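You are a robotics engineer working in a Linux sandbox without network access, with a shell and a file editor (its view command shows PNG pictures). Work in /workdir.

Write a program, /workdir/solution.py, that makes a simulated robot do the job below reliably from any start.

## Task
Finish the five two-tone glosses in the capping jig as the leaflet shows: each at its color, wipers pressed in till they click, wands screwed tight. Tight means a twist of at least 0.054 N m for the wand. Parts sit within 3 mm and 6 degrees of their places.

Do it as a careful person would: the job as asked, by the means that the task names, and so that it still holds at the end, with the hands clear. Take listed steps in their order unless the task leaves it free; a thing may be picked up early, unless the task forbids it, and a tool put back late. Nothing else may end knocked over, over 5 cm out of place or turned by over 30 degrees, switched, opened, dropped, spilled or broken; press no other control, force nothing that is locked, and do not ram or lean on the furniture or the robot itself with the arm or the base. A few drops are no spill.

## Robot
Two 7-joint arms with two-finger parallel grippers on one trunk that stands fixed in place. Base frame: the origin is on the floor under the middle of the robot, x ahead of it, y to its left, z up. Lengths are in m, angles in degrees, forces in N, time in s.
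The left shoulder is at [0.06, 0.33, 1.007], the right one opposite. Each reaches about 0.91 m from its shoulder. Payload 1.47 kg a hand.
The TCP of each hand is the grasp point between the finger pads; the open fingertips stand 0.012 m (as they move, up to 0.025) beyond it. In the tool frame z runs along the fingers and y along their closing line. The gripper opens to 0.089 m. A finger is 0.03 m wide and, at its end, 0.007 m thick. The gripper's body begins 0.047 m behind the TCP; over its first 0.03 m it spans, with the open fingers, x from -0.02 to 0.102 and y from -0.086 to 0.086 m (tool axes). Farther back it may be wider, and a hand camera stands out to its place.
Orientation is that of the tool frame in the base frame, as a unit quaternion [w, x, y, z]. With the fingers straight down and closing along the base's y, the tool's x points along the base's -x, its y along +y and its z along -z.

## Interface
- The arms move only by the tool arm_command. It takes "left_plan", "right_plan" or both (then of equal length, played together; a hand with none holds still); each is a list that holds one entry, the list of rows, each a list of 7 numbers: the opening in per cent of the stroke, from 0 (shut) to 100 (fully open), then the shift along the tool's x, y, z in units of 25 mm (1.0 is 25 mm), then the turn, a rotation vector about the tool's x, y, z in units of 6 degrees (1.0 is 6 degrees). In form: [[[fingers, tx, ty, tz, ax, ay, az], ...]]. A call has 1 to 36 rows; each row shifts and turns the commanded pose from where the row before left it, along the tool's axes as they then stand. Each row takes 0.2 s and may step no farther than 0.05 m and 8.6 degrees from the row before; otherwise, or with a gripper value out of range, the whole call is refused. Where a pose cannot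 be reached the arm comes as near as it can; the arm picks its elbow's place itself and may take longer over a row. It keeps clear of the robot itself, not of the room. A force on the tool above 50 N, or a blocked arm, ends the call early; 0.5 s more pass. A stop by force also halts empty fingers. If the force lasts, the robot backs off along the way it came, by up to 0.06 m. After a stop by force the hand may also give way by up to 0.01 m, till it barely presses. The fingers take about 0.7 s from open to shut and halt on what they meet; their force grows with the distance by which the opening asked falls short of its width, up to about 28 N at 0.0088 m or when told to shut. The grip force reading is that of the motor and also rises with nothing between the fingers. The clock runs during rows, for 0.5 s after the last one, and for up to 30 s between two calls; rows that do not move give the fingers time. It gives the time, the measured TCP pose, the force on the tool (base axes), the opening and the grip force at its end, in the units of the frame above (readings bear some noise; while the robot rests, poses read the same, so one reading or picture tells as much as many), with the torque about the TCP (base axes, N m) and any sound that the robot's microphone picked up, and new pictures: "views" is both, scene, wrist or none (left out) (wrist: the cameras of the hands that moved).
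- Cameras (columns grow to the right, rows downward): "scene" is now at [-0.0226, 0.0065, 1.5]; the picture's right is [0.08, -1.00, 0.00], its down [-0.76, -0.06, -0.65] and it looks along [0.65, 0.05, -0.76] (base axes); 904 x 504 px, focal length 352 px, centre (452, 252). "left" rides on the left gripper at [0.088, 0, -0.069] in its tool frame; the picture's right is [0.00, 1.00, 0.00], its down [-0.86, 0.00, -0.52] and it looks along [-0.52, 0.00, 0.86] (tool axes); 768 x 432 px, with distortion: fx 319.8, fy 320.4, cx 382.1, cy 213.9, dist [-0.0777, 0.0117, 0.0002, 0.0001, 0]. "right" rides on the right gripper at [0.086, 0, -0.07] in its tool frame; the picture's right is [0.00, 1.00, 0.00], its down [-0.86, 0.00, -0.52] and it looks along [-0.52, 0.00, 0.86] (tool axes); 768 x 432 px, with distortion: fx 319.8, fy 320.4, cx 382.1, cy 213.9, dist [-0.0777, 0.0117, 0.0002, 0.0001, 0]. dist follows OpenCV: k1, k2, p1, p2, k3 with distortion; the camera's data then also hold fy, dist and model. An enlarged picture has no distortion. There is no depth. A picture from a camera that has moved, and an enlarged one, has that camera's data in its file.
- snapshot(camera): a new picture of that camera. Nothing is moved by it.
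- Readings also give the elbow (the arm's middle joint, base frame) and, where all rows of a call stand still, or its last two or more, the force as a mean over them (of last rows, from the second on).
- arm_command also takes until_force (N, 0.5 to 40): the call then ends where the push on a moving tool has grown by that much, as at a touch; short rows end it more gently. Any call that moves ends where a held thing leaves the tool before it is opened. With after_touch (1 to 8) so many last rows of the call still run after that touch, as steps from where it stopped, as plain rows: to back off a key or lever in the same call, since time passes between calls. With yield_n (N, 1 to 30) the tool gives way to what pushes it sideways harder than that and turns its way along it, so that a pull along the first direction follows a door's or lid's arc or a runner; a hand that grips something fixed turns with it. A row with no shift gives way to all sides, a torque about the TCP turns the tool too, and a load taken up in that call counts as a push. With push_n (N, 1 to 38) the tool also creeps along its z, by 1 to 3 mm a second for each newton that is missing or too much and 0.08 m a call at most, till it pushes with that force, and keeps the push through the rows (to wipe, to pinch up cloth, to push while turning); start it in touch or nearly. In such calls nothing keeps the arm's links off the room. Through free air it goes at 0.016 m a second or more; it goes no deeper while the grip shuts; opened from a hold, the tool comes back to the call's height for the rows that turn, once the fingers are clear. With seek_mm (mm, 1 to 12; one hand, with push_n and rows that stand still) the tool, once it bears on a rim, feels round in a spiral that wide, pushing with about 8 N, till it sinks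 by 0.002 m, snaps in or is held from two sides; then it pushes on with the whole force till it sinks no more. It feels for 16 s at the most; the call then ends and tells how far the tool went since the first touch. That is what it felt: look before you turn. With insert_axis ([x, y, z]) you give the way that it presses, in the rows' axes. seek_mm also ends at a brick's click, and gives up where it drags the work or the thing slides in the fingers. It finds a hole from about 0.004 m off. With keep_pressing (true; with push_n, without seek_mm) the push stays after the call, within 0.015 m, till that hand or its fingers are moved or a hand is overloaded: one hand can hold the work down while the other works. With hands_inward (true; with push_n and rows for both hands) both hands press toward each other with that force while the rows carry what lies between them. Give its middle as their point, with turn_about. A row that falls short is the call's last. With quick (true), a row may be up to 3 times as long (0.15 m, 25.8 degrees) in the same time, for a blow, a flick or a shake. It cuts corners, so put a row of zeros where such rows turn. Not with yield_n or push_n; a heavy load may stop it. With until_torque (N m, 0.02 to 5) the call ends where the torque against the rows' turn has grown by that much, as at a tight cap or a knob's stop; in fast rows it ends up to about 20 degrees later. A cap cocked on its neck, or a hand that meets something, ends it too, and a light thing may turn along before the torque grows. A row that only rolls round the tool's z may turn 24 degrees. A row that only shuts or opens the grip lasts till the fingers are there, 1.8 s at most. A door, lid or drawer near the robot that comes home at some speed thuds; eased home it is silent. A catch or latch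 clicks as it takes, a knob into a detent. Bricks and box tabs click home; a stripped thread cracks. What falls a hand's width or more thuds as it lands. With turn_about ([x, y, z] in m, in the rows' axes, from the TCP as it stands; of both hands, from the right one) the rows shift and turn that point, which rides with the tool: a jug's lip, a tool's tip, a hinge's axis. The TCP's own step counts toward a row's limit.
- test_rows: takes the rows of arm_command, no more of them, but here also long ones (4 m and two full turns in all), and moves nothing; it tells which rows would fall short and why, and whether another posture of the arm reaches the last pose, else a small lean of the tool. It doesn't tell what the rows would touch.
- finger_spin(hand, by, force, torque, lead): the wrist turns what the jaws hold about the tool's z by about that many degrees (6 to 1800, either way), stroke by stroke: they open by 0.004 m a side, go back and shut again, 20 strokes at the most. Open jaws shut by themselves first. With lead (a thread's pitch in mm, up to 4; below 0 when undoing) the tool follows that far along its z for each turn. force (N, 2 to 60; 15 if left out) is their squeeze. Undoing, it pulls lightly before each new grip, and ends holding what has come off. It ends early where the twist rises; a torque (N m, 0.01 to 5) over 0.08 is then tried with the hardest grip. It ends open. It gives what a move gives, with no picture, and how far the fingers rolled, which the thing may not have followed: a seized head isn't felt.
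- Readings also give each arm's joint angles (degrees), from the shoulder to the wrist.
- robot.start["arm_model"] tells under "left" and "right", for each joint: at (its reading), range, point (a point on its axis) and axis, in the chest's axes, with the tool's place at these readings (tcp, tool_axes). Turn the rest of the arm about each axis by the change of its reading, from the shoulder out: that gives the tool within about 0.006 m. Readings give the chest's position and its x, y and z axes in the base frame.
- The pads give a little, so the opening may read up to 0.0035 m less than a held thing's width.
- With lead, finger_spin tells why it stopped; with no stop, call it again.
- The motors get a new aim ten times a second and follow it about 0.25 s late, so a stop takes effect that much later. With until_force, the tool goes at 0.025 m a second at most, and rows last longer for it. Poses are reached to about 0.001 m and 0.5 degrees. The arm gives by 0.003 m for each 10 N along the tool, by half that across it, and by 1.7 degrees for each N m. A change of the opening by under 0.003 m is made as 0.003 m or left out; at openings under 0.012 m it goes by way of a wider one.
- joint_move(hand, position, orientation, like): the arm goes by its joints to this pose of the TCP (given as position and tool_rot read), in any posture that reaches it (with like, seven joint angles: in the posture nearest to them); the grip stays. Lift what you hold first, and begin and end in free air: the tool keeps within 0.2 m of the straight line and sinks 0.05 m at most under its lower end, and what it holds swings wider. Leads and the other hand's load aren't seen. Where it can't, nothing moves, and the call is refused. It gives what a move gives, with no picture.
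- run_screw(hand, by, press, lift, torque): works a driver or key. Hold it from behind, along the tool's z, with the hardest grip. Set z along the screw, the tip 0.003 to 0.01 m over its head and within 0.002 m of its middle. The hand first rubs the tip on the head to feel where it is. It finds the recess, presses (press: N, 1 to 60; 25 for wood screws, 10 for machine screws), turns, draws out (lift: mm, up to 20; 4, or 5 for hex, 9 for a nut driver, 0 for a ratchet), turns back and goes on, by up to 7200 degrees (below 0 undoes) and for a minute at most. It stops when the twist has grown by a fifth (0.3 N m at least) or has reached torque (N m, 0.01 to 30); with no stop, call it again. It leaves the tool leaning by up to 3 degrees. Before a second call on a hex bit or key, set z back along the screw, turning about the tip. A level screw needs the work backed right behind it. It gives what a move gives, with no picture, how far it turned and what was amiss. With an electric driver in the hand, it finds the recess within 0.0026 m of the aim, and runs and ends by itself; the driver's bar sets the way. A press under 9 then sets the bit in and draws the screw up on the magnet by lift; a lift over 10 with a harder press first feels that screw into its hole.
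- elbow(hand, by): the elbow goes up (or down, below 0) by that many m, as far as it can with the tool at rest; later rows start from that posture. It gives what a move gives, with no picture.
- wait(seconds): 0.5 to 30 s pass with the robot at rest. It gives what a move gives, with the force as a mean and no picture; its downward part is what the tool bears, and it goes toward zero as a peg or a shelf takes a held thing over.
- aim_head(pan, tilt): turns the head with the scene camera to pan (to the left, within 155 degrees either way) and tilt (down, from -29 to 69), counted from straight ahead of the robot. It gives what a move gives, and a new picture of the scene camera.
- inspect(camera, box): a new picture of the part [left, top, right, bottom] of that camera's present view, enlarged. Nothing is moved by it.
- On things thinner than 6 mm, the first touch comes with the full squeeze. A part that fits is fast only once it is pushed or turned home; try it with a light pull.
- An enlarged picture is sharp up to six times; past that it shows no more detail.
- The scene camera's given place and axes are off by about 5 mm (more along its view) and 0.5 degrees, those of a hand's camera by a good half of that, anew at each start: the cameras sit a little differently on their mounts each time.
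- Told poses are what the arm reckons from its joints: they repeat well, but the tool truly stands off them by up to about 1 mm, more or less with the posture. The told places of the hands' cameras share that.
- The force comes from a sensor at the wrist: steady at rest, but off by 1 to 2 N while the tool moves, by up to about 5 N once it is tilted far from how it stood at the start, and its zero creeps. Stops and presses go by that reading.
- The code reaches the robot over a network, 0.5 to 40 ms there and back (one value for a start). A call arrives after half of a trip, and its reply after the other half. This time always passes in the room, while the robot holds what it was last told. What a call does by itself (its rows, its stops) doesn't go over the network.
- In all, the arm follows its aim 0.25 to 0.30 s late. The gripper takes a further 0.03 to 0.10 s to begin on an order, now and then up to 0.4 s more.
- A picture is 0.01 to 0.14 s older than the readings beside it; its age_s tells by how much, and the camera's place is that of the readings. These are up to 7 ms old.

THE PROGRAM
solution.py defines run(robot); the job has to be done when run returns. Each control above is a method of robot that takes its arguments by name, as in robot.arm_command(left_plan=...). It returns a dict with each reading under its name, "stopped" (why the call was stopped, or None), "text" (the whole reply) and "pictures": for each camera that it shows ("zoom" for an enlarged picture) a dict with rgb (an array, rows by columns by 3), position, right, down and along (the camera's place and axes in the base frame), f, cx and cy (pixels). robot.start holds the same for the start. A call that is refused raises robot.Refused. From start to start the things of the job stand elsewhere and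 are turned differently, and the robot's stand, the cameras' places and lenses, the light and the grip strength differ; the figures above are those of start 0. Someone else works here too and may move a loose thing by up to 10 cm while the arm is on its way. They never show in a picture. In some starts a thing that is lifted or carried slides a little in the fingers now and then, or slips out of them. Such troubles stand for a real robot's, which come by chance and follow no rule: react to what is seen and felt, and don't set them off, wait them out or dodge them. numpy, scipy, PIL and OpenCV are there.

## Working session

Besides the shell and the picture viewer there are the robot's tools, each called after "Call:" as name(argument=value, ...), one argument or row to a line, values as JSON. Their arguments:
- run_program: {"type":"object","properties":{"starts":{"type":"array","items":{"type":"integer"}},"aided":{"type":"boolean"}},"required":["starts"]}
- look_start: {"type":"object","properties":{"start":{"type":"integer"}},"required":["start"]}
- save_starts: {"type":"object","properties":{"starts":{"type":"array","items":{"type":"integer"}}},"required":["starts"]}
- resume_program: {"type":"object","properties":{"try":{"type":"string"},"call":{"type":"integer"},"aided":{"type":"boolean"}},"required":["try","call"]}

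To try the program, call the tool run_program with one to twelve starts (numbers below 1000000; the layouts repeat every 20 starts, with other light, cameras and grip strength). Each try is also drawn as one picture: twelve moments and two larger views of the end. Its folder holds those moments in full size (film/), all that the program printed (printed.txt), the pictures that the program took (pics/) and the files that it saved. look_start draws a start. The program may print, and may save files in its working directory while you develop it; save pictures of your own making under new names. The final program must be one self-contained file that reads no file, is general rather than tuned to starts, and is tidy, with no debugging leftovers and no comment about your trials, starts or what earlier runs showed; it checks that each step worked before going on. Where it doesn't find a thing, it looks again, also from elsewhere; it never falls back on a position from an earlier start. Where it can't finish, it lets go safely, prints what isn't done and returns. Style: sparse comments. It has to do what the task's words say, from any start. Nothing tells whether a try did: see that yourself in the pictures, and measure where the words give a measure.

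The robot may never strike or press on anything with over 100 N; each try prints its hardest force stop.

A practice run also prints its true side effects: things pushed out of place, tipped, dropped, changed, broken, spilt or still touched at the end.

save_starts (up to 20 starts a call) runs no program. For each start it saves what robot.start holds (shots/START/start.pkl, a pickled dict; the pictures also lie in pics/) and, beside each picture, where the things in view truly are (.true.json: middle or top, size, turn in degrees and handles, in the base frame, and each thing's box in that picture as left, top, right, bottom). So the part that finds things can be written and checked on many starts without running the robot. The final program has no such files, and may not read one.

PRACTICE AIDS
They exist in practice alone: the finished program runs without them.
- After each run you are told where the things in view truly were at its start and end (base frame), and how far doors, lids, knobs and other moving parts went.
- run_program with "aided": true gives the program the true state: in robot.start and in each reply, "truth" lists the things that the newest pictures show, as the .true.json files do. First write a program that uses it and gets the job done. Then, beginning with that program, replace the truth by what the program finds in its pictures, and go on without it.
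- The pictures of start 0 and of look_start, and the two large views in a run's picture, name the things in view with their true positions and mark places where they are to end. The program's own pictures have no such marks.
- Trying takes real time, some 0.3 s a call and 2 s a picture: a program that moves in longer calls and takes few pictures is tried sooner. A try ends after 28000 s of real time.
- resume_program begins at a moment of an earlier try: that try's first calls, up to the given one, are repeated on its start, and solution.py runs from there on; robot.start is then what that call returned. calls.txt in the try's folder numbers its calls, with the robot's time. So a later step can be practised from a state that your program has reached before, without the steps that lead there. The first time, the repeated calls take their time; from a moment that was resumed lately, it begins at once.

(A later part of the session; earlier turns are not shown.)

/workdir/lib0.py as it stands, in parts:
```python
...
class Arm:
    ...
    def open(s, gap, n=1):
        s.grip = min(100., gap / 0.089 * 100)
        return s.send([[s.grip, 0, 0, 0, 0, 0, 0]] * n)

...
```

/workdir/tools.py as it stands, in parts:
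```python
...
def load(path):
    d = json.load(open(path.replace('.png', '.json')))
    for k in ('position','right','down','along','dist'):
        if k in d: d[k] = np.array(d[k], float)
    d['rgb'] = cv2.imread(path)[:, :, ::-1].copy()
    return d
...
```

View /workdir/v/a.png

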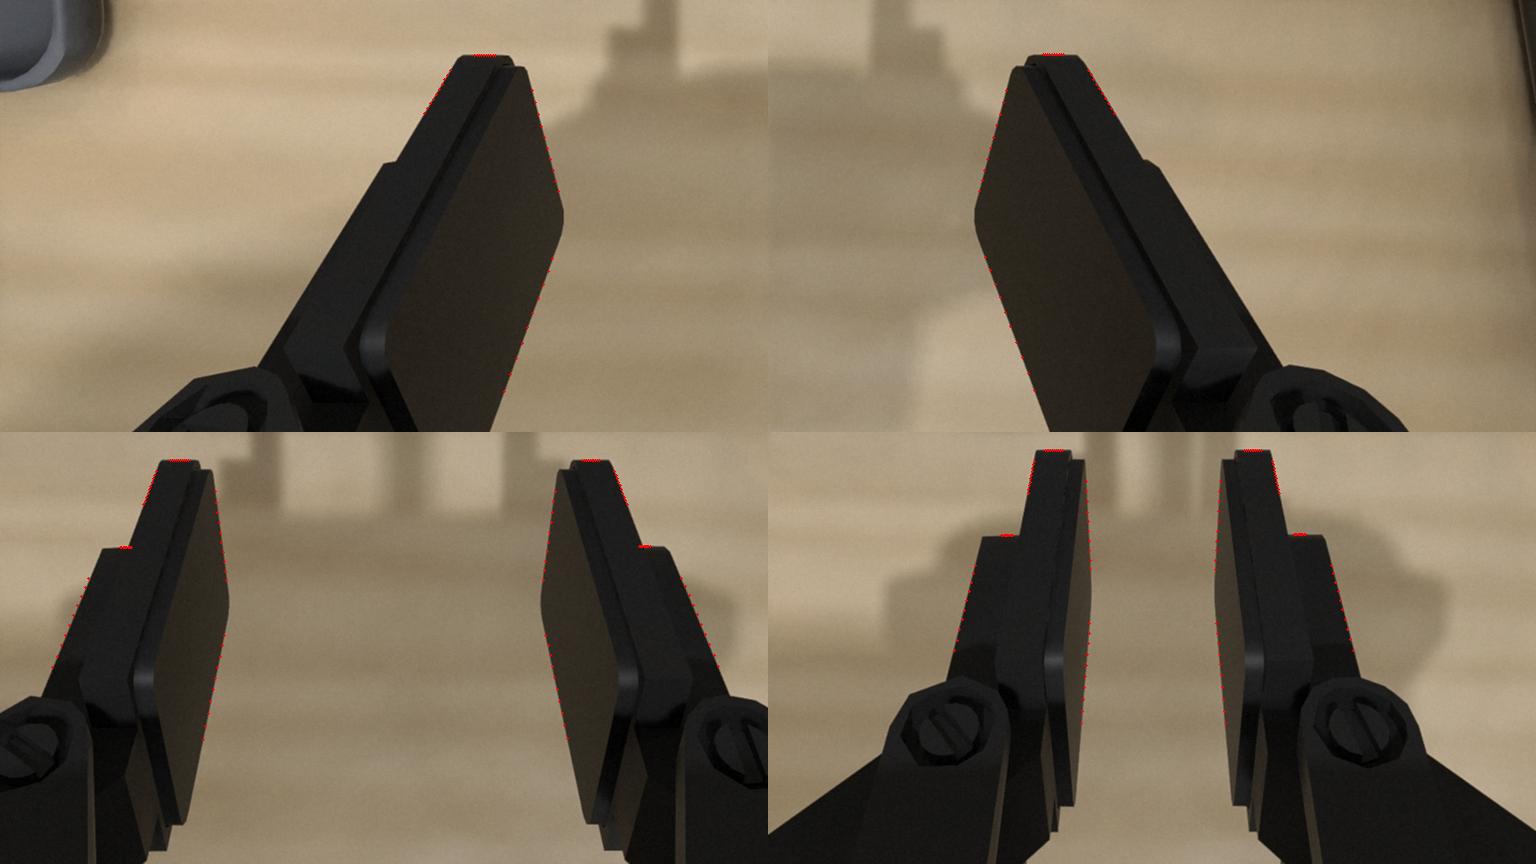

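```bash
mkdir -p /workdir/src; cd /workdir/src; cat > p1_core.py <<'EOF'
"""Caps five lip glosses in their jig: barrels by colour, then wipers, then wands."""
import itertools
import math

import cv2
import numpy as np
from scipy.spatial.transform import Rotation

MM = 0.001
UP = np.array([0.0, 0.0, 1.0])


# ---------------------------------------------------------------- geometry

def turn(rotvec_deg):
    return Rotation.from_rotvec(np.radians(rotvec_deg)).as_matrix()


def unit(v):
    return v / np.maximum(np.linalg.norm(v, axis=-1, keepdims=True), 1e-12)


def wrap(angle, period=360.0):
    return (angle + period / 2) % period - period / 2


def bearing(v):
    return math.degrees(math.atan2(v[1], v[0]))


def level(angle):
    return np.array([math.cos(math.radians(angle)), math.sin(math.radians(angle)), 0.0])


def angle_between(a, b):
    return math.degrees(math.acos(np.clip(unit(a) @ unit(b), -1, 1)))


class Pose:
    def __init__(self, R, p):
        self.R, self.p = np.array(R, float), np.array(p, float)

    def __matmul__(self, other):
        return Pose(self.R @ other.R, self.p + self.R @ other.p)

    def inverse(self):
        return Pose(self.R.T, -self.R.T @ self.p)

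    def apply(self, points):
        return points @ self.R.T + self.p

    def shifted(self, shift):
        return Pose(self.R, self.p + shift)

    def turned(self, R, about):
        return Pose(R @ self.R, about + R @ (self.p - about))


def upright(p, yaw=0.0):
    return Pose(turn(UP * yaw), p)


def facing(heading, lean):
    """Tool axes: fingers down, leaning towards the heading, camera on that side."""
    return turn(UP * heading) @ turn([0, -lean, 0]) @ np.diag([1.0, -1.0, -1.0])


def fingertip(gap):
    """How far the fingertips stand beyond the TCP; the linkage swings on an arc."""
    return math.sqrt(0.055 ** 2 - (gap / 2 - 0.009) ** 2) - 0.0298


# ---------------------------------------------------------------- pictures

def sample(image, uv):
    flat = uv.reshape(-1, 2).astype(np.float32)
    padded = np.zeros((-(-len(flat) // 1024) * 1024, 2), np.float32)
    padded[:len(flat)] = flat
    out = cv2.remap(image, padded.reshape(-1, 1024, 2), None, cv2.INTER_LINEAR)
    return out.reshape((-1,) + image.shape[2:])[:len(flat)].reshape(uv.shape[:-1] + image.shape[2:])


class View:
    """A picture with the pose of its camera (columns of R: right, down, along)."""

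    def __init__(self, picture, camera):
        self.rgb = picture['rgb']
        self.camera = camera
        self.focal = np.array([picture['f'], picture.get('fy', picture['f'])], float)
        self.centre = np.array([picture['cx'], picture['cy']], float) - 0.5
        self.radial = picture['dist'][:2] if 'dist' in picture else (0.0, 0.0)
        self.size = np.array(self.rgb.shape[1::-1])
        self.slope_cache = {}

    def project(self, points):
        q = (points - self.camera.p) @ self.camera.R
        n = np.clip(q[..., :2] / np.maximum(q[..., 2:], 1e-4), -3, 3)
        r2 = (n * n).sum(-1, keepdims=True)
        return n * (1 + self.radial[0] * r2 + self.radial[1] * r2 * r2) * self.focal + self.centre

    def inside(self, uv, margin=3):
        return ((uv >= margin) & (uv < self.size - margin)).all(-1)

    def pixel_size(self, point):
        return (point - self.camera.p) @ self.camera.R[:, 2] / self.focal[0]

    def colours(self, points):
        return sample(self.rgb, self.project(points)).astype(float)

    def normals(self, points, tangents):
        uv = self.project(points)
        along = unit(self.project(points + 1e-4 * tangents) - uv)
        return uv, np.stack([along[..., 1], -along[..., 0]], -1)

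    def slopes(self, blur):
        blur = 2 ** (round(2 * math.log2(max(blur, 1.0))) / 2)
        if blur not in self.slope_cache:
            soft = cv2.GaussianBlur(np.log(self.rgb.astype(np.float32) + 25), (0, 0), blur)
            self.slope_cache[blur] = [cv2.Sobel(soft, cv2.CV_32F, 1 - k, k) * (blur / 3.2) for k in (0, 1)]
        return self.slope_cache[blur]

    def contrast(self, uv, normals, sign, blur):
        """Step in log colour across an outline; a sign demands brighter (+) or darker (-) along the normal."""
        gx, gy = (sample(g, uv) for g in self.slopes(blur))
        nx, ny = normals[..., :1], normals[..., 1:]
        across, along = gx * nx + gy * ny, gx * ny - gy * nx
        step = np.where(sign == 0, np.sqrt((across ** 2).mean(-1)), across.mean(-1) * sign)
        return np.maximum(step - np.sqrt((along ** 2).mean(-1)), 0)

    def snap(self, uv, normals, sign, reach):
        """Offset along each normal to the likeliest edge, and that edge's contrast."""
        steps = np.arange(-reach, reach + 0.01, 0.5)
        tangents = np.stack([-normals[:, 1], normals[:, 0]], -1)
        line = uv[:, None] + steps[None, :, None] * normals[:, None]
        profile = sum(self.contrast(line + k * tangents[:, None], normals[:, None], sign[:, None], 1.0)
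                      for k in (-2.0, 0.0, 2.0)) / 3
        mid = profile[:, 1:-1]
        peaks = np.where((mid >= profile[:, :-2]) & (mid >= profile[:, 2:]), mid, 0)
        best = (np.sqrt(peaks) * np.exp(-(steps[1:-1] / reach) ** 2)).argmax(1)
        rows = np.arange(len(uv))
        a, b, c = (profile[rows, best + k] for k in range(3))
        offset = steps[best + 1] + 0.25 * np.clip((c - a) / np.maximum(2 * b - a - c, 1e-6), -2, 2)
        return offset, peaks[rows, best] * self.inside(uv, reach + 3)


# ---------------------------------------------------------------- outline fitting
# An outline is an array of rows (point, tangent, sign) in the frame of its thing.
# A freedom is (shift in m, turn in degrees) per unit, both in the frame of the pictures.

def segment(a, b, count, sign=0):
    a, b = np.array(a, float) * MM, np.array(b, float) * MM
    points = a + (b - a) * ((np.arange(count) + 0.5) / count)[:, None]
    return np.column_stack([points, np.tile(unit(b - a), (count, 1)), np.full(count, sign)])


def arc(radius, z, count, middle=0.0, span=360.0, sign=0):
    t = np.radians(middle + span * ((np.arange(count) + 0.5) / count - 0.5))
    zero = np.zeros(count)
    return np.column_stack([radius * MM * np.cos(t), radius * MM * np.sin(t), zero + z * MM,
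                            -np.sin(t), np.cos(t), zero, zero + sign])


def shifts(*axes):
    return np.array([[*(np.array(a) * MM), 0, 0, 0] for a in axes], float)


def turns(*axes):
    return np.array([[0, 0, 0, *a] for a in axes], float)


def varied(pose, freedoms, amounts):
    twist = np.atleast_2d(amounts) @ freedoms
    return turn(twist[:, 3:]) @ pose.R, pose.p + twist[:, :3]


def placed(outline, R, p):
    flipped = R.transpose(0, 2, 1)
    return outline[:, :3] @ flipped + p[:, None], outline[:, 3:6] @ flipped


def search(sights, pose, freedoms, spans, steps, blur):
    """Best pose on a grid round the given one. Sights are pairs of a view and an outline maker."""
    grid = np.array(list(itertools.product(
        *(np.arange(-round(s / d), round(s / d) + 1) * d for s, d in zip(spans, steps)))))
    score = np.zeros(len(grid))
    for view, shape in sights:
        outline = shape(pose, view.camera.p)
        outline = outline[::max(1, len(outline) // 90)]
        for first in range(0, len(grid), 2000):
            uv, normals = view.normals(*placed(outline, *varied(pose, freedoms, grid[first:first + 2000])))
            step = view.contrast(uv, normals, outline[:, 6], blur / view.pixel_size(pose.p))
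            score[first:first + 2000] += (step / (step + 0.1)).mean(1)
    R, p = varied(pose, freedoms, grid[score.argmax()])
    return Pose(R[0], p[0])


def refine(sights, pose, freedoms, sigmas, reaches=(8, 5, 3, 3, 2), prior=None):
    """Pulls the outline onto the edges. Gives the pose and the share of the outline that lies on one."""
    prior = prior or pose
    count = len(freedoms)
    probes = np.vstack([np.zeros(count), 0.05 * np.eye(count)])
    stiffness = np.diag(1 / np.square(sigmas))
    share = 0.0
    for reach in reaches:
        rows, offsets, steps = [], [], []
        for view, shape in sights:
            outline = shape(pose, view.camera.p)
            uv, normals = view.normals(*placed(outline, *varied(pose, freedoms, probes)))
            seen = view.inside(uv[0], reach + 3)
            if seen.sum() < 12:
                return pose, 0.0
            offset, step = view.snap(uv[0, seen], normals[0, seen], outline[seen, 6], reach)
            rows.append((((uv[1:] - uv[0]) * normals[0]).sum(-1) / 0.05).T[seen])
            offsets.append(offset)
            steps.append(step)
        J, offset, step = np.vstack(rows), np.concatenate(offsets), np.concatenate(steps)
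        away = np.r_[pose.p - prior.p, np.degrees(Rotation.from_matrix(pose.R @ prior.R.T).as_rotvec())]
        away = np.linalg.lstsq(freedoms.T, away, rcond=None)[0]
        trust = step ** 2 / (step ** 2 + 0.04 ** 2)
        amounts = np.zeros(count)
        for scale in np.geomspace(reach / 2, 0.6, 5):
            w = trust / (1 + ((offset - J @ amounts) / scale) ** 2) ** 1.5
            amounts = np.linalg.solve((J.T * w) @ J + stiffness, (J.T * w) @ offset - stiffness @ away)
        share = float(np.mean((step > 0.025) & (np.abs(offset - J @ amounts) < 1.2)))
        R, p = varied(pose, freedoms, amounts)
        pose = Pose(R[0], p[0])
    return pose, share
EOF
cd /workdir; cat > fingerfit3.py <<'EOF'
import sys, pickle; sys.path.insert(0, 'src')
from p1_core import *
np.set_printoptions(precision=3, suppress=True, linewidth=160)
names = ['plate_x', 'plate_y', 'ptip_x', 'pad_z', 'pad_x', 'rib_x', 'rib_y', 'ribend_z', 'padtop_z']
m0 = np.array([15.7, 6.85, 14.6, -0.1, -14.7, 10, 12.5, -12.8, -37.])
def finger(m, gap, side):
    px, py, tx, pz, fx, rx, ry, rz, tz = m
    s = side
    L = [segment([px, py, -3], [px, py, -11], 10, -s), segment([tx, 3.3, 0], [tx, 5.8, 0], 6, s),
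         segment([-11, 0, pz], [11, 0, pz], 16, s), segment([fx, 0, -4], [fx, 0, -26], 16, -s)]
    if gap < 0.06: L += [segment([rx, ry, -16], [rx, ry, -32], 12, -s), segment([rx, 9.5, rz], [rx, 11.5, rz], 5, s)]
    o = np.vstack(L); o[:, :3] += [0, gap / 2, fingertip(gap)]; o[:, [1, 4]] *= side
    o[:, 6] = 0
    return o
def told(e):
    p = e['pic']; return Pose(np.array([p['right'], p['down'], p['along']]).T, p['position'])
def tool(e): return Pose(e['R'], e['p'])
SIDES = {'fL': [-1], 'fR': [1], 'f': [-1, 1]}
def draw(view, shape, pose, gamma=0.7):
    im = (255 * (view.rgb[:432, :768, ::-1] / 255.) ** gamma).astype(np.uint8).copy()
    o = shape(pose, view.camera.p)
    for u, v in view.project(pose.apply(o[:, :3])): cv2.circle(im, (int(round(u)), int(round(v))), 1, (0, 0, 255), -1)
    return im
if __name__ == '__main__':
    data = []
    FREE = np.vstack([shifts(*np.eye(3)), turns(*np.eye(3))])
    m = m0.copy()
    for s in (7, 3, 13, 6, 10, 17):
        log = pickle.load(open(f'runs/009_start{s}/log.pkl', 'rb'))
        for h in ('left', 'right'):
            E = [e for e in log if e['hand'] == h and e['tag'] in SIDES]
            nom = tool(E[0]).inverse() @ told(E[0])
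            V = [View(e['pic'], nom) for e in E]
            sights = [(v, (lambda e: lambda pose, eye: np.vstack([finger(m, e['gap'], sd) for sd in SIDES[e['tag']]]))(e)) for v, e in zip(V, E)]
            pose = search(sights, Pose(np.eye(3), [0, 0, 0]), shifts(*nom.R.T), (6, 6, 10), (1, 1, 2), 0.6 * MM)
            pose, share = refine(sights, pose, FREE, [9, 9, 9, .5, .5, .5], (12, 8, 5, 3, 3, 2))
            data.append([s, h, E, nom, sights, pose, log])
    for it in range(6):
        rows, rhs = [], []
        for i, (s, h, E, nom, sights, pose, log) in enumerate(data):
            for view, shape in sights:
                o = shape(pose, None)
                uv, n = view.normals(*placed(o, *varied(pose, FREE, np.vstack([np.zeros(6), 0.05 * np.eye(6)]))))
                off, st = view.snap(uv[0], n[0], o[:, 6], 10 if it < 2 else 3)
                J = np.zeros((len(o), 8 + 6 * len(data)))
                J[:, 8 + 6 * i:14 + 6 * i] = (((uv[1:] - uv[0]) * n[0]).sum(-1) / 0.05).T
                for k in range(8):
                    m[k] += 0.01; J[:, k] = ((view.project(pose.apply(shape(pose, None)[:, :3])) - uv[0]) * n[0]).sum(-1) / 0.01; m[k] -= 0.01
                ok = st > 0.1
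                rows.append(J[ok]); rhs.append(off[ok])
        J = np.vstack(rows); r = np.concatenate(rhs)
        G = np.zeros((2, J.shape[1])); G[0, [0, 4]] = 1; G[1, [0, 2]] = [1, -1]
        d = np.zeros(J.shape[1])
        for sc in (4, 2, 1, .5, .5):
            w = 1 / (1 + ((r - J @ d) / sc) ** 2)
            d = np.linalg.solve((J.T * w) @ J + 1e4 * G.T @ G + 1e-3 * np.eye(J.shape[1]), (J.T * w) @ r + 1e4 * G.T @ [1 - m[0] - m[4], 1 - m[0] + m[2]])
        m[:8] += d[:8]
        for i, D in enumerate(data):
            R, p = varied(D[5], FREE, d[8 + 6 * i:14 + 6 * i]); D[5] = Pose(R[0], p[0])
        print(it, m, np.median(abs(r - J @ d)), len(r))
    out = {}
    for s, h, E, nom, sights, pose, log in data:
        p2, share = refine(sights, pose, FREE, [9, 9, 9, 5, 5, 5], (3, 2))
        mount = p2.inverse() @ nom
        out[s, h] = mount
        print(s, h, (mount.p - nom.p) @ nom.R * 1000, np.degrees(Rotation.from_matrix(nom.R.T @ mount.R).as_rotvec()), mount.p * 1000, round(share, 2))
    pickle.dump(out, open('mounts.pkl', 'wb'))
    D = data[6]; ims = [draw(v, sh, D[5]) for v, sh in D[4]]
    cv2.imwrite('v/a.png', np.vstack([np.hstack(ims[:2]), np.hstack(ims[2:])]))
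EOF
time python3 fingerfit3.py
```

```text
0 [ 15.807   6.884  14.809   0.096 -14.807   7.504  13.938 -10.012 -37.   ] 0.24361935373483543 4158
1 [ 15.808   6.883  14.81    0.105 -14.808   7.438  13.993  -9.88  -37.   ] 0.24283516000797872 4087
2 [ 15.811   6.876  14.813   0.109 -14.811   7.436  13.993  -9.884 -37.   ] 0.2458497056718048 4149
3 [ 15.811   6.875  14.813   0.11  -14.811   7.437  13.992  -9.888 -37.   ] 0.246187452681641 4150
4 [ 15.811   6.875  14.813   0.109 -14.811   7.437  13.992  -9.888 -37.   ] 0.24606817680933116 4150
5 [ 15.811   6.875  14.813   0.11  -14.811   7.436  13.992  -9.888 -37.   ] 0.2465669042181587 4150
7 left [-0.325 -0.683 -4.052] [ 0.211  0.155 -0.147] [ 88.719  -0.458 -73.827] 0.99
7 right [-2.371 -1.678  2.096] [ 0.058 -0.032  0.046] [ 86.993  -2.745 -66.517] 0.99
3 left [-2.024 -0.096  1.497] [-0.047  0.074  0.257] [ 85.468  -1.547 -69.191] 0.98
3 right [ 1.467  2.457 -0.875] [ 0.118 -0.046 -0.099] [ 84.114   0.574 -71.494] 0.98
13 left [-0.79   1.397  2.88 ] [-0.018  0.098  0.169] [ 83.163  -0.744 -68.852] 0.98
13 right [-1.015  1.612  2.873] [ 0.208  0.088 -0.034] [ 83.228  -1.724 -67.622] 0.99
6 left [3.115 0.267 7.402] [-0.187  0.321  0.132] [ 82.957   2.951 -63.813] 0.98
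6 right [0.974 0.138 0.004] [ 0.261  0.084 -0.099] [ 85.532   2.029 -69.649] 0.99
10 left [-0.807  0.085  1.07 ] [-0.297  0.368 -0.187] [ 86.238  -0.349 -69.353] 0.99
10 right [-1.94  -2.79   2.307] [-0.189  0.026 -0.353] [ 86.692  -1.453 -66.574] 0.99
17 left [1.871 0.911 7.236] [-0.225  0.104 -0.012] [ 81.711   2.175 -64.726] 0.99
17 right [ 0.551 -1.368 -0.884] [ 0.443 -0.058  0.107] [ 87.189   0.08  -70.239] 0.99
real	0m11.802s
user	0m10.926s
sys	0m1.857s
```

```bash
cd /workdir && ls && cat src/p1_core.py && cat fingerfit3.py && cat lib0.py
```

```text
fing6.pkl
fing7.pkl
fingerfit.py
fingerfit2.py
fingerfit3.py
lib0.py
mont.py
mounts.pkl
pics
runs
shots
solution.py
src
start0
tools.py
v
"""Caps five lip glosses in their jig: barrels by colour, then wipers, then wands."""
import itertools
import math

import cv2
import numpy as np
from scipy.spatial.transform import Rotation

MM = 0.001
UP = np.array([0.0, 0.0, 1.0])


# ---------------------------------------------------------------- geometry

def turn(rotvec_deg):
    return Rotation.from_rotvec(np.radians(rotvec_deg)).as_matrix()


def unit(v):
    return v / np.maximum(np.linalg.norm(v, axis=-1, keepdims=True), 1e-12)


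def wrap(angle, period=360.0):
    return (angle + period / 2) % period - period / 2


def bearing(v):
    return math.degrees(math.atan2(v[1], v[0]))


def level(angle):
    return np.array([math.cos(math.radians(angle)), math.sin(math.radians(angle)), 0.0])


def angle_between(a, b):
    return math.degrees(math.acos(np.clip(unit(a) @ unit(b), -1, 1)))


class Pose:
    def __init__(self, R, p):
        self.R, self.p = np.array(R, float), np.array(p, float)

    def __matmul__(self, other):
        return Pose(self.R @ other.R, self.p + self.R @ other.p)

    def inverse(self):
        return Pose(self.R.T, -self.R.T @ self.p)

    def apply(self, points):
        return points @ self.R.T + self.p

    def shifted(self, shift):
        return Pose(self.R, self.p + shift)

    def turned(self, R, about):
        return Pose(R @ self.R, about + R @ (self.p - about))


def upright(p, yaw=0.0):
    return Pose(turn(UP * yaw), p)


def facing(heading, lean):
    """Tool axes: fingers down, leaning towards the heading, camera on that side."""
    return turn(UP * heading) @ turn([0, -lean, 0]) @ np.diag([1.0, -1.0, -1.0])


def fingertip(gap):
    """How far the fingertips stand beyond the TCP; the linkage swings on an arc."""
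    return math.sqrt(0.055 ** 2 - (gap / 2 - 0.009) ** 2) - 0.0298


# ---------------------------------------------------------------- pictures

def sample(image, uv):
    flat = uv.reshape(-1, 2).astype(np.float32)
    padded = np.zeros((-(-len(flat) // 1024) * 1024, 2), np.float32)
    padded[:len(flat)] = flat
    out = cv2.remap(image, padded.reshape(-1, 1024, 2), None, cv2.INTER_LINEAR)
    return out.reshape((-1,) + image.shape[2:])[:len(flat)].reshape(uv.shape[:-1] + image.shape[2:])


class View:
    """A picture with the pose of its camera (columns of R: right, down, along)."""

    def __init__(self, picture, camera):
        self.rgb = picture['rgb']
        self.camera = camera
        self.focal = np.array([picture['f'], picture.get('fy', picture['f'])], float)
        self.centre = np.array([picture['cx'], picture['cy']], float) - 0.5
        self.radial = picture['dist'][:2] if 'dist' in picture else (0.0, 0.0)
        self.size = np.array(self.rgb.shape[1::-1])
        self.slope_cache = {}

    def project(self, points):
        q = (points - self.camera.p) @ self.camera.R
        n = np.clip(q[..., :2] / np.maximum(q[..., 2:], 1e-4), -3, 3)
        r2 = (n * n).sum(-1, keepdims=True)
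        return n * (1 + self.radial[0] * r2 + self.radial[1] * r2 * r2) * self.focal + self.centre

    def inside(self, uv, margin=3):
        return ((uv >= margin) & (uv < self.size - margin)).all(-1)

    def pixel_size(self, point):
        return (point - self.camera.p) @ self.camera.R[:, 2] / self.focal[0]

    def colours(self, points):
        return sample(self.rgb, self.project(points)).astype(float)

    def normals(self, points, tangents):
        uv = self.project(points)
        along = unit(self.project(points + 1e-4 * tangents) - uv)
        return uv, np.stack([along[..., 1], -along[..., 0]], -1)

    def slopes(self, blur):
        blur = 2 ** (round(2 * math.log2(max(blur, 1.0))) / 2)
        if blur not in self.slope_cache:
            soft = cv2.GaussianBlur(np.log(self.rgb.astype(np.float32) + 25), (0, 0), blur)
            self.slope_cache[blur] = [cv2.Sobel(soft, cv2.CV_32F, 1 - k, k) * (blur / 3.2) for k in (0, 1)]
        return self.slope_cache[blur]

    def contrast(self, uv, normals, sign, blur):
        """Step in log colour across an outline; a sign demands brighter (+) or darker (-) along the normal."""
        gx, gy = (sample(g, uv) for g in self.slopes(blur))
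        nx, ny = normals[..., :1], normals[..., 1:]
        across, along = gx * nx + gy * ny, gx * ny - gy * nx
        step = np.where(sign == 0, np.sqrt((across ** 2).mean(-1)), across.mean(-1) * sign)
        return np.maximum(step - np.sqrt((along ** 2).mean(-1)), 0)

    def snap(self, uv, normals, sign, reach):
        """Offset along each normal to the likeliest edge, and that edge's contrast."""
        steps = np.arange(-reach, reach + 0.01, 0.5)
        tangents = np.stack([-normals[:, 1], normals[:, 0]], -1)
        line = uv[:, None] + steps[None, :, None] * normals[:, None]
        profile = sum(self.contrast(line + k * tangents[:, None], normals[:, None], sign[:, None], 1.0)
                      for k in (-2.0, 0.0, 2.0)) / 3
        mid = profile[:, 1:-1]
        peaks = np.where((mid >= profile[:, :-2]) & (mid >= profile[:, 2:]), mid, 0)
        best = (np.sqrt(peaks) * np.exp(-(steps[1:-1] / reach) ** 2)).argmax(1)
        rows = np.arange(len(uv))
        a, b, c = (profile[rows, best + k] for k in range(3))
        offset = steps[best + 1] + 0.25 * np.clip((c - a) / np.maximum(2 * b - a - c, 1e-6), -2, 2)
        return offset, peaks[rows, best] * self.inside(uv, reach + 3)


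# ---------------------------------------------------------------- outline fitting
# An outline is an array of rows (point, tangent, sign) in the frame of its thing.
# A freedom is (shift in m, turn in degrees) per unit, both in the frame of the pictures.

def segment(a, b, count, sign=0):
    a, b = np.array(a, float) * MM, np.array(b, float) * MM
    points = a + (b - a) * ((np.arange(count) + 0.5) / count)[:, None]
    return np.column_stack([points, np.tile(unit(b - a), (count, 1)), np.full(count, sign)])


def arc(radius, z, count, middle=0.0, span=360.0, sign=0):
    t = np.radians(middle + span * ((np.arange(count) + 0.5) / count - 0.5))
    zero = np.zeros(count)
    return np.column_stack([radius * MM * np.cos(t), radius * MM * np.sin(t), zero + z * MM,
                            -np.sin(t), np.cos(t), zero, zero + sign])


def shifts(*axes):
    return np.array([[*(np.array(a) * MM), 0, 0, 0] for a in axes], float)


def turns(*axes):
    return np.array([[0, 0, 0, *a] for a in axes], float)


def varied(pose, freedoms, amounts):
    twist = np.atleast_2d(amounts) @ freedoms
    return turn(twist[:, 3:]) @ pose.R, pose.p + twist[:, :3]


def placed(outline, R, p):
    flipped = R.transpose(0, 2, 1)
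    return outline[:, :3] @ flipped + p[:, None], outline[:, 3:6] @ flipped


def search(sights, pose, freedoms, spans, steps, blur):
    """Best pose on a grid round the given one. Sights are pairs of a view and an outline maker."""
    grid = np.array(list(itertools.product(
        *(np.arange(-round(s / d), round(s / d) + 1) * d for s, d in zip(spans, steps)))))
    score = np.zeros(len(grid))
    for view, shape in sights:
        outline = shape(pose, view.camera.p)
        outline = outline[::max(1, len(outline) // 90)]
        for first in range(0, len(grid), 2000):
            uv, normals = view.normals(*placed(outline, *varied(pose, freedoms, grid[first:first + 2000])))
            step = view.contrast(uv, normals, outline[:, 6], blur / view.pixel_size(pose.p))
            score[first:first + 2000] += (step / (step + 0.1)).mean(1)
    R, p = varied(pose, freedoms, grid[score.argmax()])
    return Pose(R[0], p[0])


def refine(sights, pose, freedoms, sigmas, reaches=(8, 5, 3, 3, 2), prior=None):
    """Pulls the outline onto the edges. Gives the pose and the share of the outline that lies on one."""
    prior = prior or pose
    count = len(freedoms)
    probes = np.vstack([np.zeros(count), 0.05 * np.eye(count)])
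    stiffness = np.diag(1 / np.square(sigmas))
    share = 0.0
    for reach in reaches:
        rows, offsets, steps = [], [], []
        for view, shape in sights:
            outline = shape(pose, view.camera.p)
            uv, normals = view.normals(*placed(outline, *varied(pose, freedoms, probes)))
            seen = view.inside(uv[0], reach + 3)
            if seen.sum() < 12:
                return pose, 0.0
            offset, step = view.snap(uv[0, seen], normals[0, seen], outline[seen, 6], reach)
            rows.append((((uv[1:] - uv[0]) * normals[0]).sum(-1) / 0.05).T[seen])
            offsets.append(offset)
            steps.append(step)
        J, offset, step = np.vstack(rows), np.concatenate(offsets), np.concatenate(steps)
        away = np.r_[pose.p - prior.p, np.degrees(Rotation.from_matrix(pose.R @ prior.R.T).as_rotvec())]
        away = np.linalg.lstsq(freedoms.T, away, rcond=None)[0]
        trust = step ** 2 / (step ** 2 + 0.04 ** 2)
        amounts = np.zeros(count)
        for scale in np.geomspace(reach / 2, 0.6, 5):
            w = trust / (1 + ((offset - J @ amounts) / scale) ** 2) ** 1.5
            amounts = np.linalg.solve((J.T * w) @ J + stiffness, (J.T * w) @ offset - stiffness @ away)
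        share = float(np.mean((step > 0.025) & (np.abs(offset - J @ amounts) < 1.2)))
        R, p = varied(pose, freedoms, amounts)
        pose = Pose(R[0], p[0])
    return pose, share
import sys, pickle; sys.path.insert(0, 'src')
from p1_core import *
np.set_printoptions(precision=3, suppress=True, linewidth=160)
names = ['plate_x', 'plate_y', 'ptip_x', 'pad_z', 'pad_x', 'rib_x', 'rib_y', 'ribend_z', 'padtop_z']
m0 = np.array([15.7, 6.85, 14.6, -0.1, -14.7, 10, 12.5, -12.8, -37.])
def finger(m, gap, side):
    px, py, tx, pz, fx, rx, ry, rz, tz = m
    s = side
    L = [segment([px, py, -3], [px, py, -11], 10, -s), segment([tx, 3.3, 0], [tx, 5.8, 0], 6, s),
         segment([-11, 0, pz], [11, 0, pz], 16, s), segment([fx, 0, -4], [fx, 0, -26], 16, -s)]
    if gap < 0.06: L += [segment([rx, ry, -16], [rx, ry, -32], 12, -s), segment([rx, 9.5, rz], [rx, 11.5, rz], 5, s)]
    o = np.vstack(L); o[:, :3] += [0, gap / 2, fingertip(gap)]; o[:, [1, 4]] *= side
    o[:, 6] = 0
    return o
def told(e):
    p = e['pic']; return Pose(np.array([p['right'], p['down'], p['along']]).T, p['position'])
def tool(e): return Pose(e['R'], e['p'])
SIDES = {'fL': [-1], 'fR': [1], 'f': [-1, 1]}
def draw(view, shape, pose, gamma=0.7):
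    im = (255 * (view.rgb[:432, :768, ::-1] / 255.) ** gamma).astype(np.uint8).copy()
    o = shape(pose, view.camera.p)
    for u, v in view.project(pose.apply(o[:, :3])): cv2.circle(im, (int(round(u)), int(round(v))), 1, (0, 0, 255), -1)
    return im
if __name__ == '__main__':
    data = []
    FREE = np.vstack([shifts(*np.eye(3)), turns(*np.eye(3))])
    m = m0.copy()
    for s in (7, 3, 13, 6, 10, 17):
        log = pickle.load(open(f'runs/009_start{s}/log.pkl', 'rb'))
        for h in ('left', 'right'):
            E = [e for e in log if e['hand'] == h and e['tag'] in SIDES]
            nom = tool(E[0]).inverse() @ told(E[0])
            V = [View(e['pic'], nom) for e in E]
            sights = [(v, (lambda e: lambda pose, eye: np.vstack([finger(m, e['gap'], sd) for sd in SIDES[e['tag']]]))(e)) for v, e in zip(V, E)]
            pose = search(sights, Pose(np.eye(3), [0, 0, 0]), shifts(*nom.R.T), (6, 6, 10), (1, 1, 2), 0.6 * MM)
            pose, share = refine(sights, pose, FREE, [9, 9, 9, .5, .5, .5], (12, 8, 5, 3, 3, 2))
            data.append([s, h, E, nom, sights, pose, log])
    for it in range(6):
        rows, rhs = [], []
        for i, (s, h, E, nom, sights, pose, log) in enumerate(data):
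            for view, shape in sights:
                o = shape(pose, None)
                uv, n = view.normals(*placed(o, *varied(pose, FREE, np.vstack([np.zeros(6), 0.05 * np.eye(6)]))))
                off, st = view.snap(uv[0], n[0], o[:, 6], 10 if it < 2 else 3)
                J = np.zeros((len(o), 8 + 6 * len(data)))
                J[:, 8 + 6 * i:14 + 6 * i] = (((uv[1:] - uv[0]) * n[0]).sum(-1) / 0.05).T
                for k in range(8):
                    m[k] += 0.01; J[:, k] = ((view.project(pose.apply(shape(pose, None)[:, :3])) - uv[0]) * n[0]).sum(-1) / 0.01; m[k] -= 0.01
                ok = st > 0.1
                rows.append(J[ok]); rhs.append(off[ok])
        J = np.vstack(rows); r = np.concatenate(rhs)
        G = np.zeros((2, J.shape[1])); G[0, [0, 4]] = 1; G[1, [0, 2]] = [1, -1]
        d = np.zeros(J.shape[1])
        for sc in (4, 2, 1, .5, .5):
            w = 1 / (1 + ((r - J @ d) / sc) ** 2)
            d = np.linalg.solve((J.T * w) @ J + 1e4 * G.T @ G + 1e-3 * np.eye(J.shape[1]), (J.T * w) @ r + 1e4 * G.T @ [1 - m[0] - m[4], 1 - m[0] + m[2]])
        m[:8] += d[:8]
        for i, D in enumerate(data):
            R, p = varied(D[5], FREE, d[8 + 6 * i:14 + 6 * i]); D[5] = Pose(R[0], p[0])
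        print(it, m, np.median(abs(r - J @ d)), len(r))
    out = {}
    for s, h, E, nom, sights, pose, log in data:
        p2, share = refine(sights, pose, FREE, [9, 9, 9, 5, 5, 5], (3, 2))
        mount = p2.inverse() @ nom
        out[s, h] = mount
        print(s, h, (mount.p - nom.p) @ nom.R * 1000, np.degrees(Rotation.from_matrix(nom.R.T @ mount.R).as_rotvec()), mount.p * 1000, round(share, 2))
    pickle.dump(out, open('mounts.pkl', 'wb'))
    D = data[6]; ims = [draw(v, sh, D[5]) for v, sh in D[4]]
    cv2.imwrite('v/a.png', np.vstack([np.hstack(ims[:2]), np.hstack(ims[2:])]))
import math, numpy as np, cv2
from scipy.spatial.transform import Rotation as Rot

def down(yaw=0.0, pitch=0.0):
    base = np.diag([-1.0, 1.0, -1.0])
    return Rot.from_euler('z', yaw, degrees=True).as_matrix() @ Rot.from_euler('y', pitch, degrees=True).as_matrix() @ base

class Arm:
    def __init__(s, robot, name):
        s.r, s.n = robot, name
        s.grip = 100.0
        s.take(robot.start)
    def take(s, rep):
        s.rep = rep
        s.p = np.array(rep[s.n + '_position'], float)
        w, x, y, z = rep[s.n + '_tool_rot']
        s.R = Rot.from_quat([x, y, z, w]).as_matrix()
        s.gap = rep[s.n + '_finger_gap']
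        s.F = np.array(rep[s.n + '_force'])
        return rep
    def rows(s, p, R, step=0.04, turn=8.0, p0=None, R0=None):
        p0 = s.p if p0 is None else p0
        R0 = s.R if R0 is None else R0
        rv = Rot.from_matrix(R0.T @ R).as_rotvec()
        n = max(1, math.ceil(np.linalg.norm(p - p0) / step), math.ceil(np.degrees(np.linalg.norm(rv)) / turn))
        out = []
        for i in range(n):
            Ri = R0 @ Rot.from_rotvec(rv * i / n).as_matrix()
            out.append([s.grip, *(Ri.T @ (p - p0) / n / 0.025), *(np.degrees(rv) / n / 6)])
        return [[float(v) for v in r] for r in out]
    def send(s, rows, **kw):
        while rows:
            rep = s.take(s.r.arm_command(**{s.n + '_plan': [rows[:36]]}, **kw))
            rows = rows[36:]
            if rep['stopped']: break
        return rep
    def go(s, p, R=None, step=0.04, rest=2, **kw):
        return s.send(s.rows(np.array(p, float), s.R if R is None else R, step) + [[s.grip, 0, 0, 0, 0, 0, 0]] * rest, **kw)
    def open(s, gap, n=1):
        s.grip = min(100., gap / 0.089 * 100)
        return s.send([[s.grip, 0, 0, 0, 0, 0, 0]] * n)

def brief(a, tag):
    r = a.rep
    extra = [l for l in r['text'].split('\n') if not l.startswith(('clock','left_','right_','chest','head')) and 'joints allow' not in l]
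    print(f"{tag}: t={r['clock']} p={a.p} gap={a.gap} gf={r[a.n+'_gripper_force']} F={a.F} T={r[a.n+'_wrist_torque']} stop={r['stopped']} {extra}")

def roll(a, deg):
    n = math.ceil(abs(deg) / 23.9)
    return a.send([[a.grip, 0, 0, 0, 0, 0, deg / n / 6]] * n)

def tr(rep, name=None):
    for t in rep.get('truth', []):
        if name is None or name in t['name']: print('    ', t['name'], t['centre'], t['yaw'], t['tilt'], t['foot_top_z'], {k:v for k,v in t.items() if k not in ('name','centre','yaw','tilt','foot_top_z','size','box')})
```

```bash
cd /workdir && cat solution.py && ls runs runs/009_start7 runs/009_start7/pics | head -100 && cat tools.py mont.py && nproc && free -g
```

```text
import math, numpy as np, cv2
from scipy.spatial.transform import Rotation as Rot

def down(yaw=0.0, pitch=0.0):
    base = np.diag([-1.0, 1.0, -1.0])
    return Rot.from_euler('z', yaw, degrees=True).as_matrix() @ Rot.from_euler('y', pitch, degrees=True).as_matrix() @ base

class Arm:
    def __init__(s, robot, name):
        s.r, s.n = robot, name
        s.grip = 100.0
        s.take(robot.start)
    def take(s, rep):
        s.rep = rep
        s.p = np.array(rep[s.n + '_position'], float)
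        w, x, y, z = rep[s.n + '_tool_rot']
        s.R = Rot.from_quat([x, y, z, w]).as_matrix()
        s.gap = rep[s.n + '_finger_gap']
        s.F = np.array(rep[s.n + '_force'])
        return rep
    def rows(s, p, R, step=0.04, turn=8.0, p0=None, R0=None):
        p0 = s.p if p0 is None else p0
        R0 = s.R if R0 is None else R0
        rv = Rot.from_matrix(R0.T @ R).as_rotvec()
        n = max(1, math.ceil(np.linalg.norm(p - p0) / step), math.ceil(np.degrees(np.linalg.norm(rv)) / turn))
        out = []
        for i in range(n):
            Ri = R0 @ Rot.from_rotvec(rv * i / n).as_matrix()
            out.append([s.grip, *(Ri.T @ (p - p0) / n / 0.025), *(np.degrees(rv) / n / 6)])
        return [[float(v) for v in r] for r in out]
    def send(s, rows, **kw):
        while rows:
            rep = s.take(s.r.arm_command(**{s.n + '_plan': [rows[:36]]}, **kw))
            rows = rows[36:]
            if rep['stopped']: break
        return rep
    def go(s, p, R=None, step=0.04, rest=2, **kw):
        return s.send(s.rows(np.array(p, float), s.R if R is None else R, step) + [[s.grip, 0, 0, 0, 0, 0, 0]] * rest, **kw)
    def open(s, gap, n=1):
        s.grip = min(100., gap / 0.089 * 100)
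        return s.send([[s.grip, 0, 0, 0, 0, 0, 0]] * n)

def brief(a, tag):
    r = a.rep
    extra = [l for l in r['text'].split('\n') if not l.startswith(('clock','left_','right_','chest','head')) and 'joints allow' not in l]
    print(f"{tag}: t={r['clock']} p={a.p} gap={a.gap} gf={r[a.n+'_gripper_force']} F={a.F} T={r[a.n+'_wrist_torque']} stop={r['stopped']} {extra}")

def roll(a, deg):
    n = math.ceil(abs(deg) / 23.9)
    return a.send([[a.grip, 0, 0, 0, 0, 0, deg / n / 6]] * n)

def tr(rep, name=None):
    for t in rep.get('truth', []):
        if name is None or name in t['name']: print('    ', t['name'], t['centre'], t['yaw'], t['tilt'], t['foot_top_z'], {k:v for k,v in t.items() if k not in ('name','centre','yaw','tilt','foot_top_z','size','box')})
import pickle
def run(robot):
    L, R = Arm(robot, 'left'), Arm(robot, 'right')
    log = []
    def shot(a, tag, box=None):
        r = robot.snapshot(camera=a.n) if box is None else robot.inspect(camera=a.n, box=box)
        pic = list(r['pictures'].values())[0]
        log.append(dict(tag=tag, hand=a.n, pic=pic, p=a.p, R=a.R, gap=a.gap, truth=r.get('truth'), keys=[k for k in r]))
        return r
    for a, s in ((L, 1), (R, -1)):
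        a.go([a.p[0], a.p[1], 1.1], rest=0)
        a.go([0.40, a.p[1]*0.5 + 0.15 * s, 1.1], rest=0)
        j7 = a.rep[a.n + '_joint angles'][6]
        roll(a, 180 * np.sign(j7) * s)
        a.go([0.38, 0.33 * s, 1.08], down(180))
    L.go([0.5, 0.05, 1.0], down(180, 31))
    r = shot(L, 'over')
    B = np.array([t['centre'] for t in robot.start['truth'] + r['truth'] if 'barrel' in t['name']]).mean(0)
    J = [t['centre'] for t in r['truth'] if 'jig' in t['name']]
    print('jig', J, B)
    J = np.array(J[0]) if J else np.array([B[0] + 0.04, B[1] - 0.28, 0.777])
    for a, s in ((L, 1), (R, -1)):
        a.go([J[0] - 0.09, J[1], 0.95], down(180, 31))
        a.go([J[0] - 0.09, J[1], 0.85], down(180, 31))
        shot(a, 'full')
        for gap in (0.089, 0.05, 0.02):
            a.open(gap); a.send([[a.grip] + [0] * 6] * 2)
            if gap > 0.08:
                shot(a, 'fL', [100, 250, 340, 385]); shot(a, 'fR', [424, 250, 664, 385])
            else:
                shot(a, 'f', [242, 240, 522, 397])
        a.open(0.089)
        for yaw, tilt, dx, dy, z in ((180, 31, -0.06, 0, 0.86), (150, 20, -0.03, 0.03 * s, 0.88), (215, 35, -0.04, 0.03 * s, 0.9)):
            a.go([J[0] + dx, J[1] + dy, z], down(yaw, tilt)); brief(a, 'view')
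            shot(a, 'jig', [142, 10, 622, 280])
        a.go([a.p[0], a.p[1], 1.0])
        a.go([0.38, 0.33 * s, 1.08], down(180))
    pickle.dump(log, open('log.pkl', 'wb'))
runs:
002_start7
003_start7
004_start7
005_start7
006_start7
007_start7
008_start7
009_start10
009_start13
009_start17
009_start3
009_start6
009_start7

runs/009_start7:
calls.txt
film
film.png
log.pkl
pics
printed.txt
solution.py

runs/009_start7/pics:
000_left.json
000_left.png
000_right.json
000_right.png
000_scene.json
000_scene.png
012_left.json
012_left.png
016_left.json
016_left.png
019_zoom.json
019_zoom.png
020_zoom.json
020_zoom.png
024_zoom.json
024_zoom.png
027_zoom.json
027_zoom.png
030_zoom.json
030_zoom.png
033_zoom.json
033_zoom.png
035_zoom.json
035_zoom.png
041_right.json
041_right.png
045_zoom.json
045_zoom.png
046_zoom.json
046_zoom.png
049_zoom.json
049_zoom.png
052_zoom.json
052_zoom.png
056_zoom.json
056_zoom.png
058_zoom.json
058_zoom.png
061_zoom.json
061_zoom.png
import json, numpy as np, cv2
def load(path):
    d = json.load(open(path.replace('.png', '.json')))
    for k in ('position','right','down','along','dist'):
        if k in d: d[k] = np.array(d[k], float)
    d['rgb'] = cv2.imread(path)[:, :, ::-1].copy()
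    return d
def back(d, uv, z):
    uv = np.atleast_2d(np.array(uv, float))
    if 'dist' in d:
        K = np.array([[d['f'],0,d['cx']],[0,d.get('fy',d['f']),d['cy']],[0,0,1]])
        n = cv2.undistortPoints(uv[:,None], K, d['dist'])[:,0]
    else:
        n = (uv - [d['cx'], d['cy']]) / d['f']
    r = n[:, :1]*d['right'] + n[:, 1:]*d['down'] + d['along']
    return d['position'] + r * ((z - d['position'][2]) / r[:, 2:])
import sys, cv2, numpy as np, glob, os
def mont(files, out, cols=2, scale=1.0):
    ims=[]
    for f in files:
        im=cv2.imread(f); im=cv2.resize(im,(int(768*scale),int(432*scale)),interpolation=cv2.INTER_AREA)
        cv2.putText(im,os.path.basename(f)[:-4],(5,18),0,0.55,(0,255,255),1); ims.append(im)
    while len(ims)%cols: ims.append(ims[0]*0)
    cv2.imwrite(out,np.vstack([np.hstack(ims[i:i+cols]) for i in range(0,len(ims),cols)]))
if __name__=='__main__':
    mont(sys.argv[4:],sys.argv[1],int(sys.argv[2]),float(sys.argv[3]))
2
               total        used        free      shared  buff/cache   available
Mem:               3           0           3           0           0           3
Swap:              0           0           0
```

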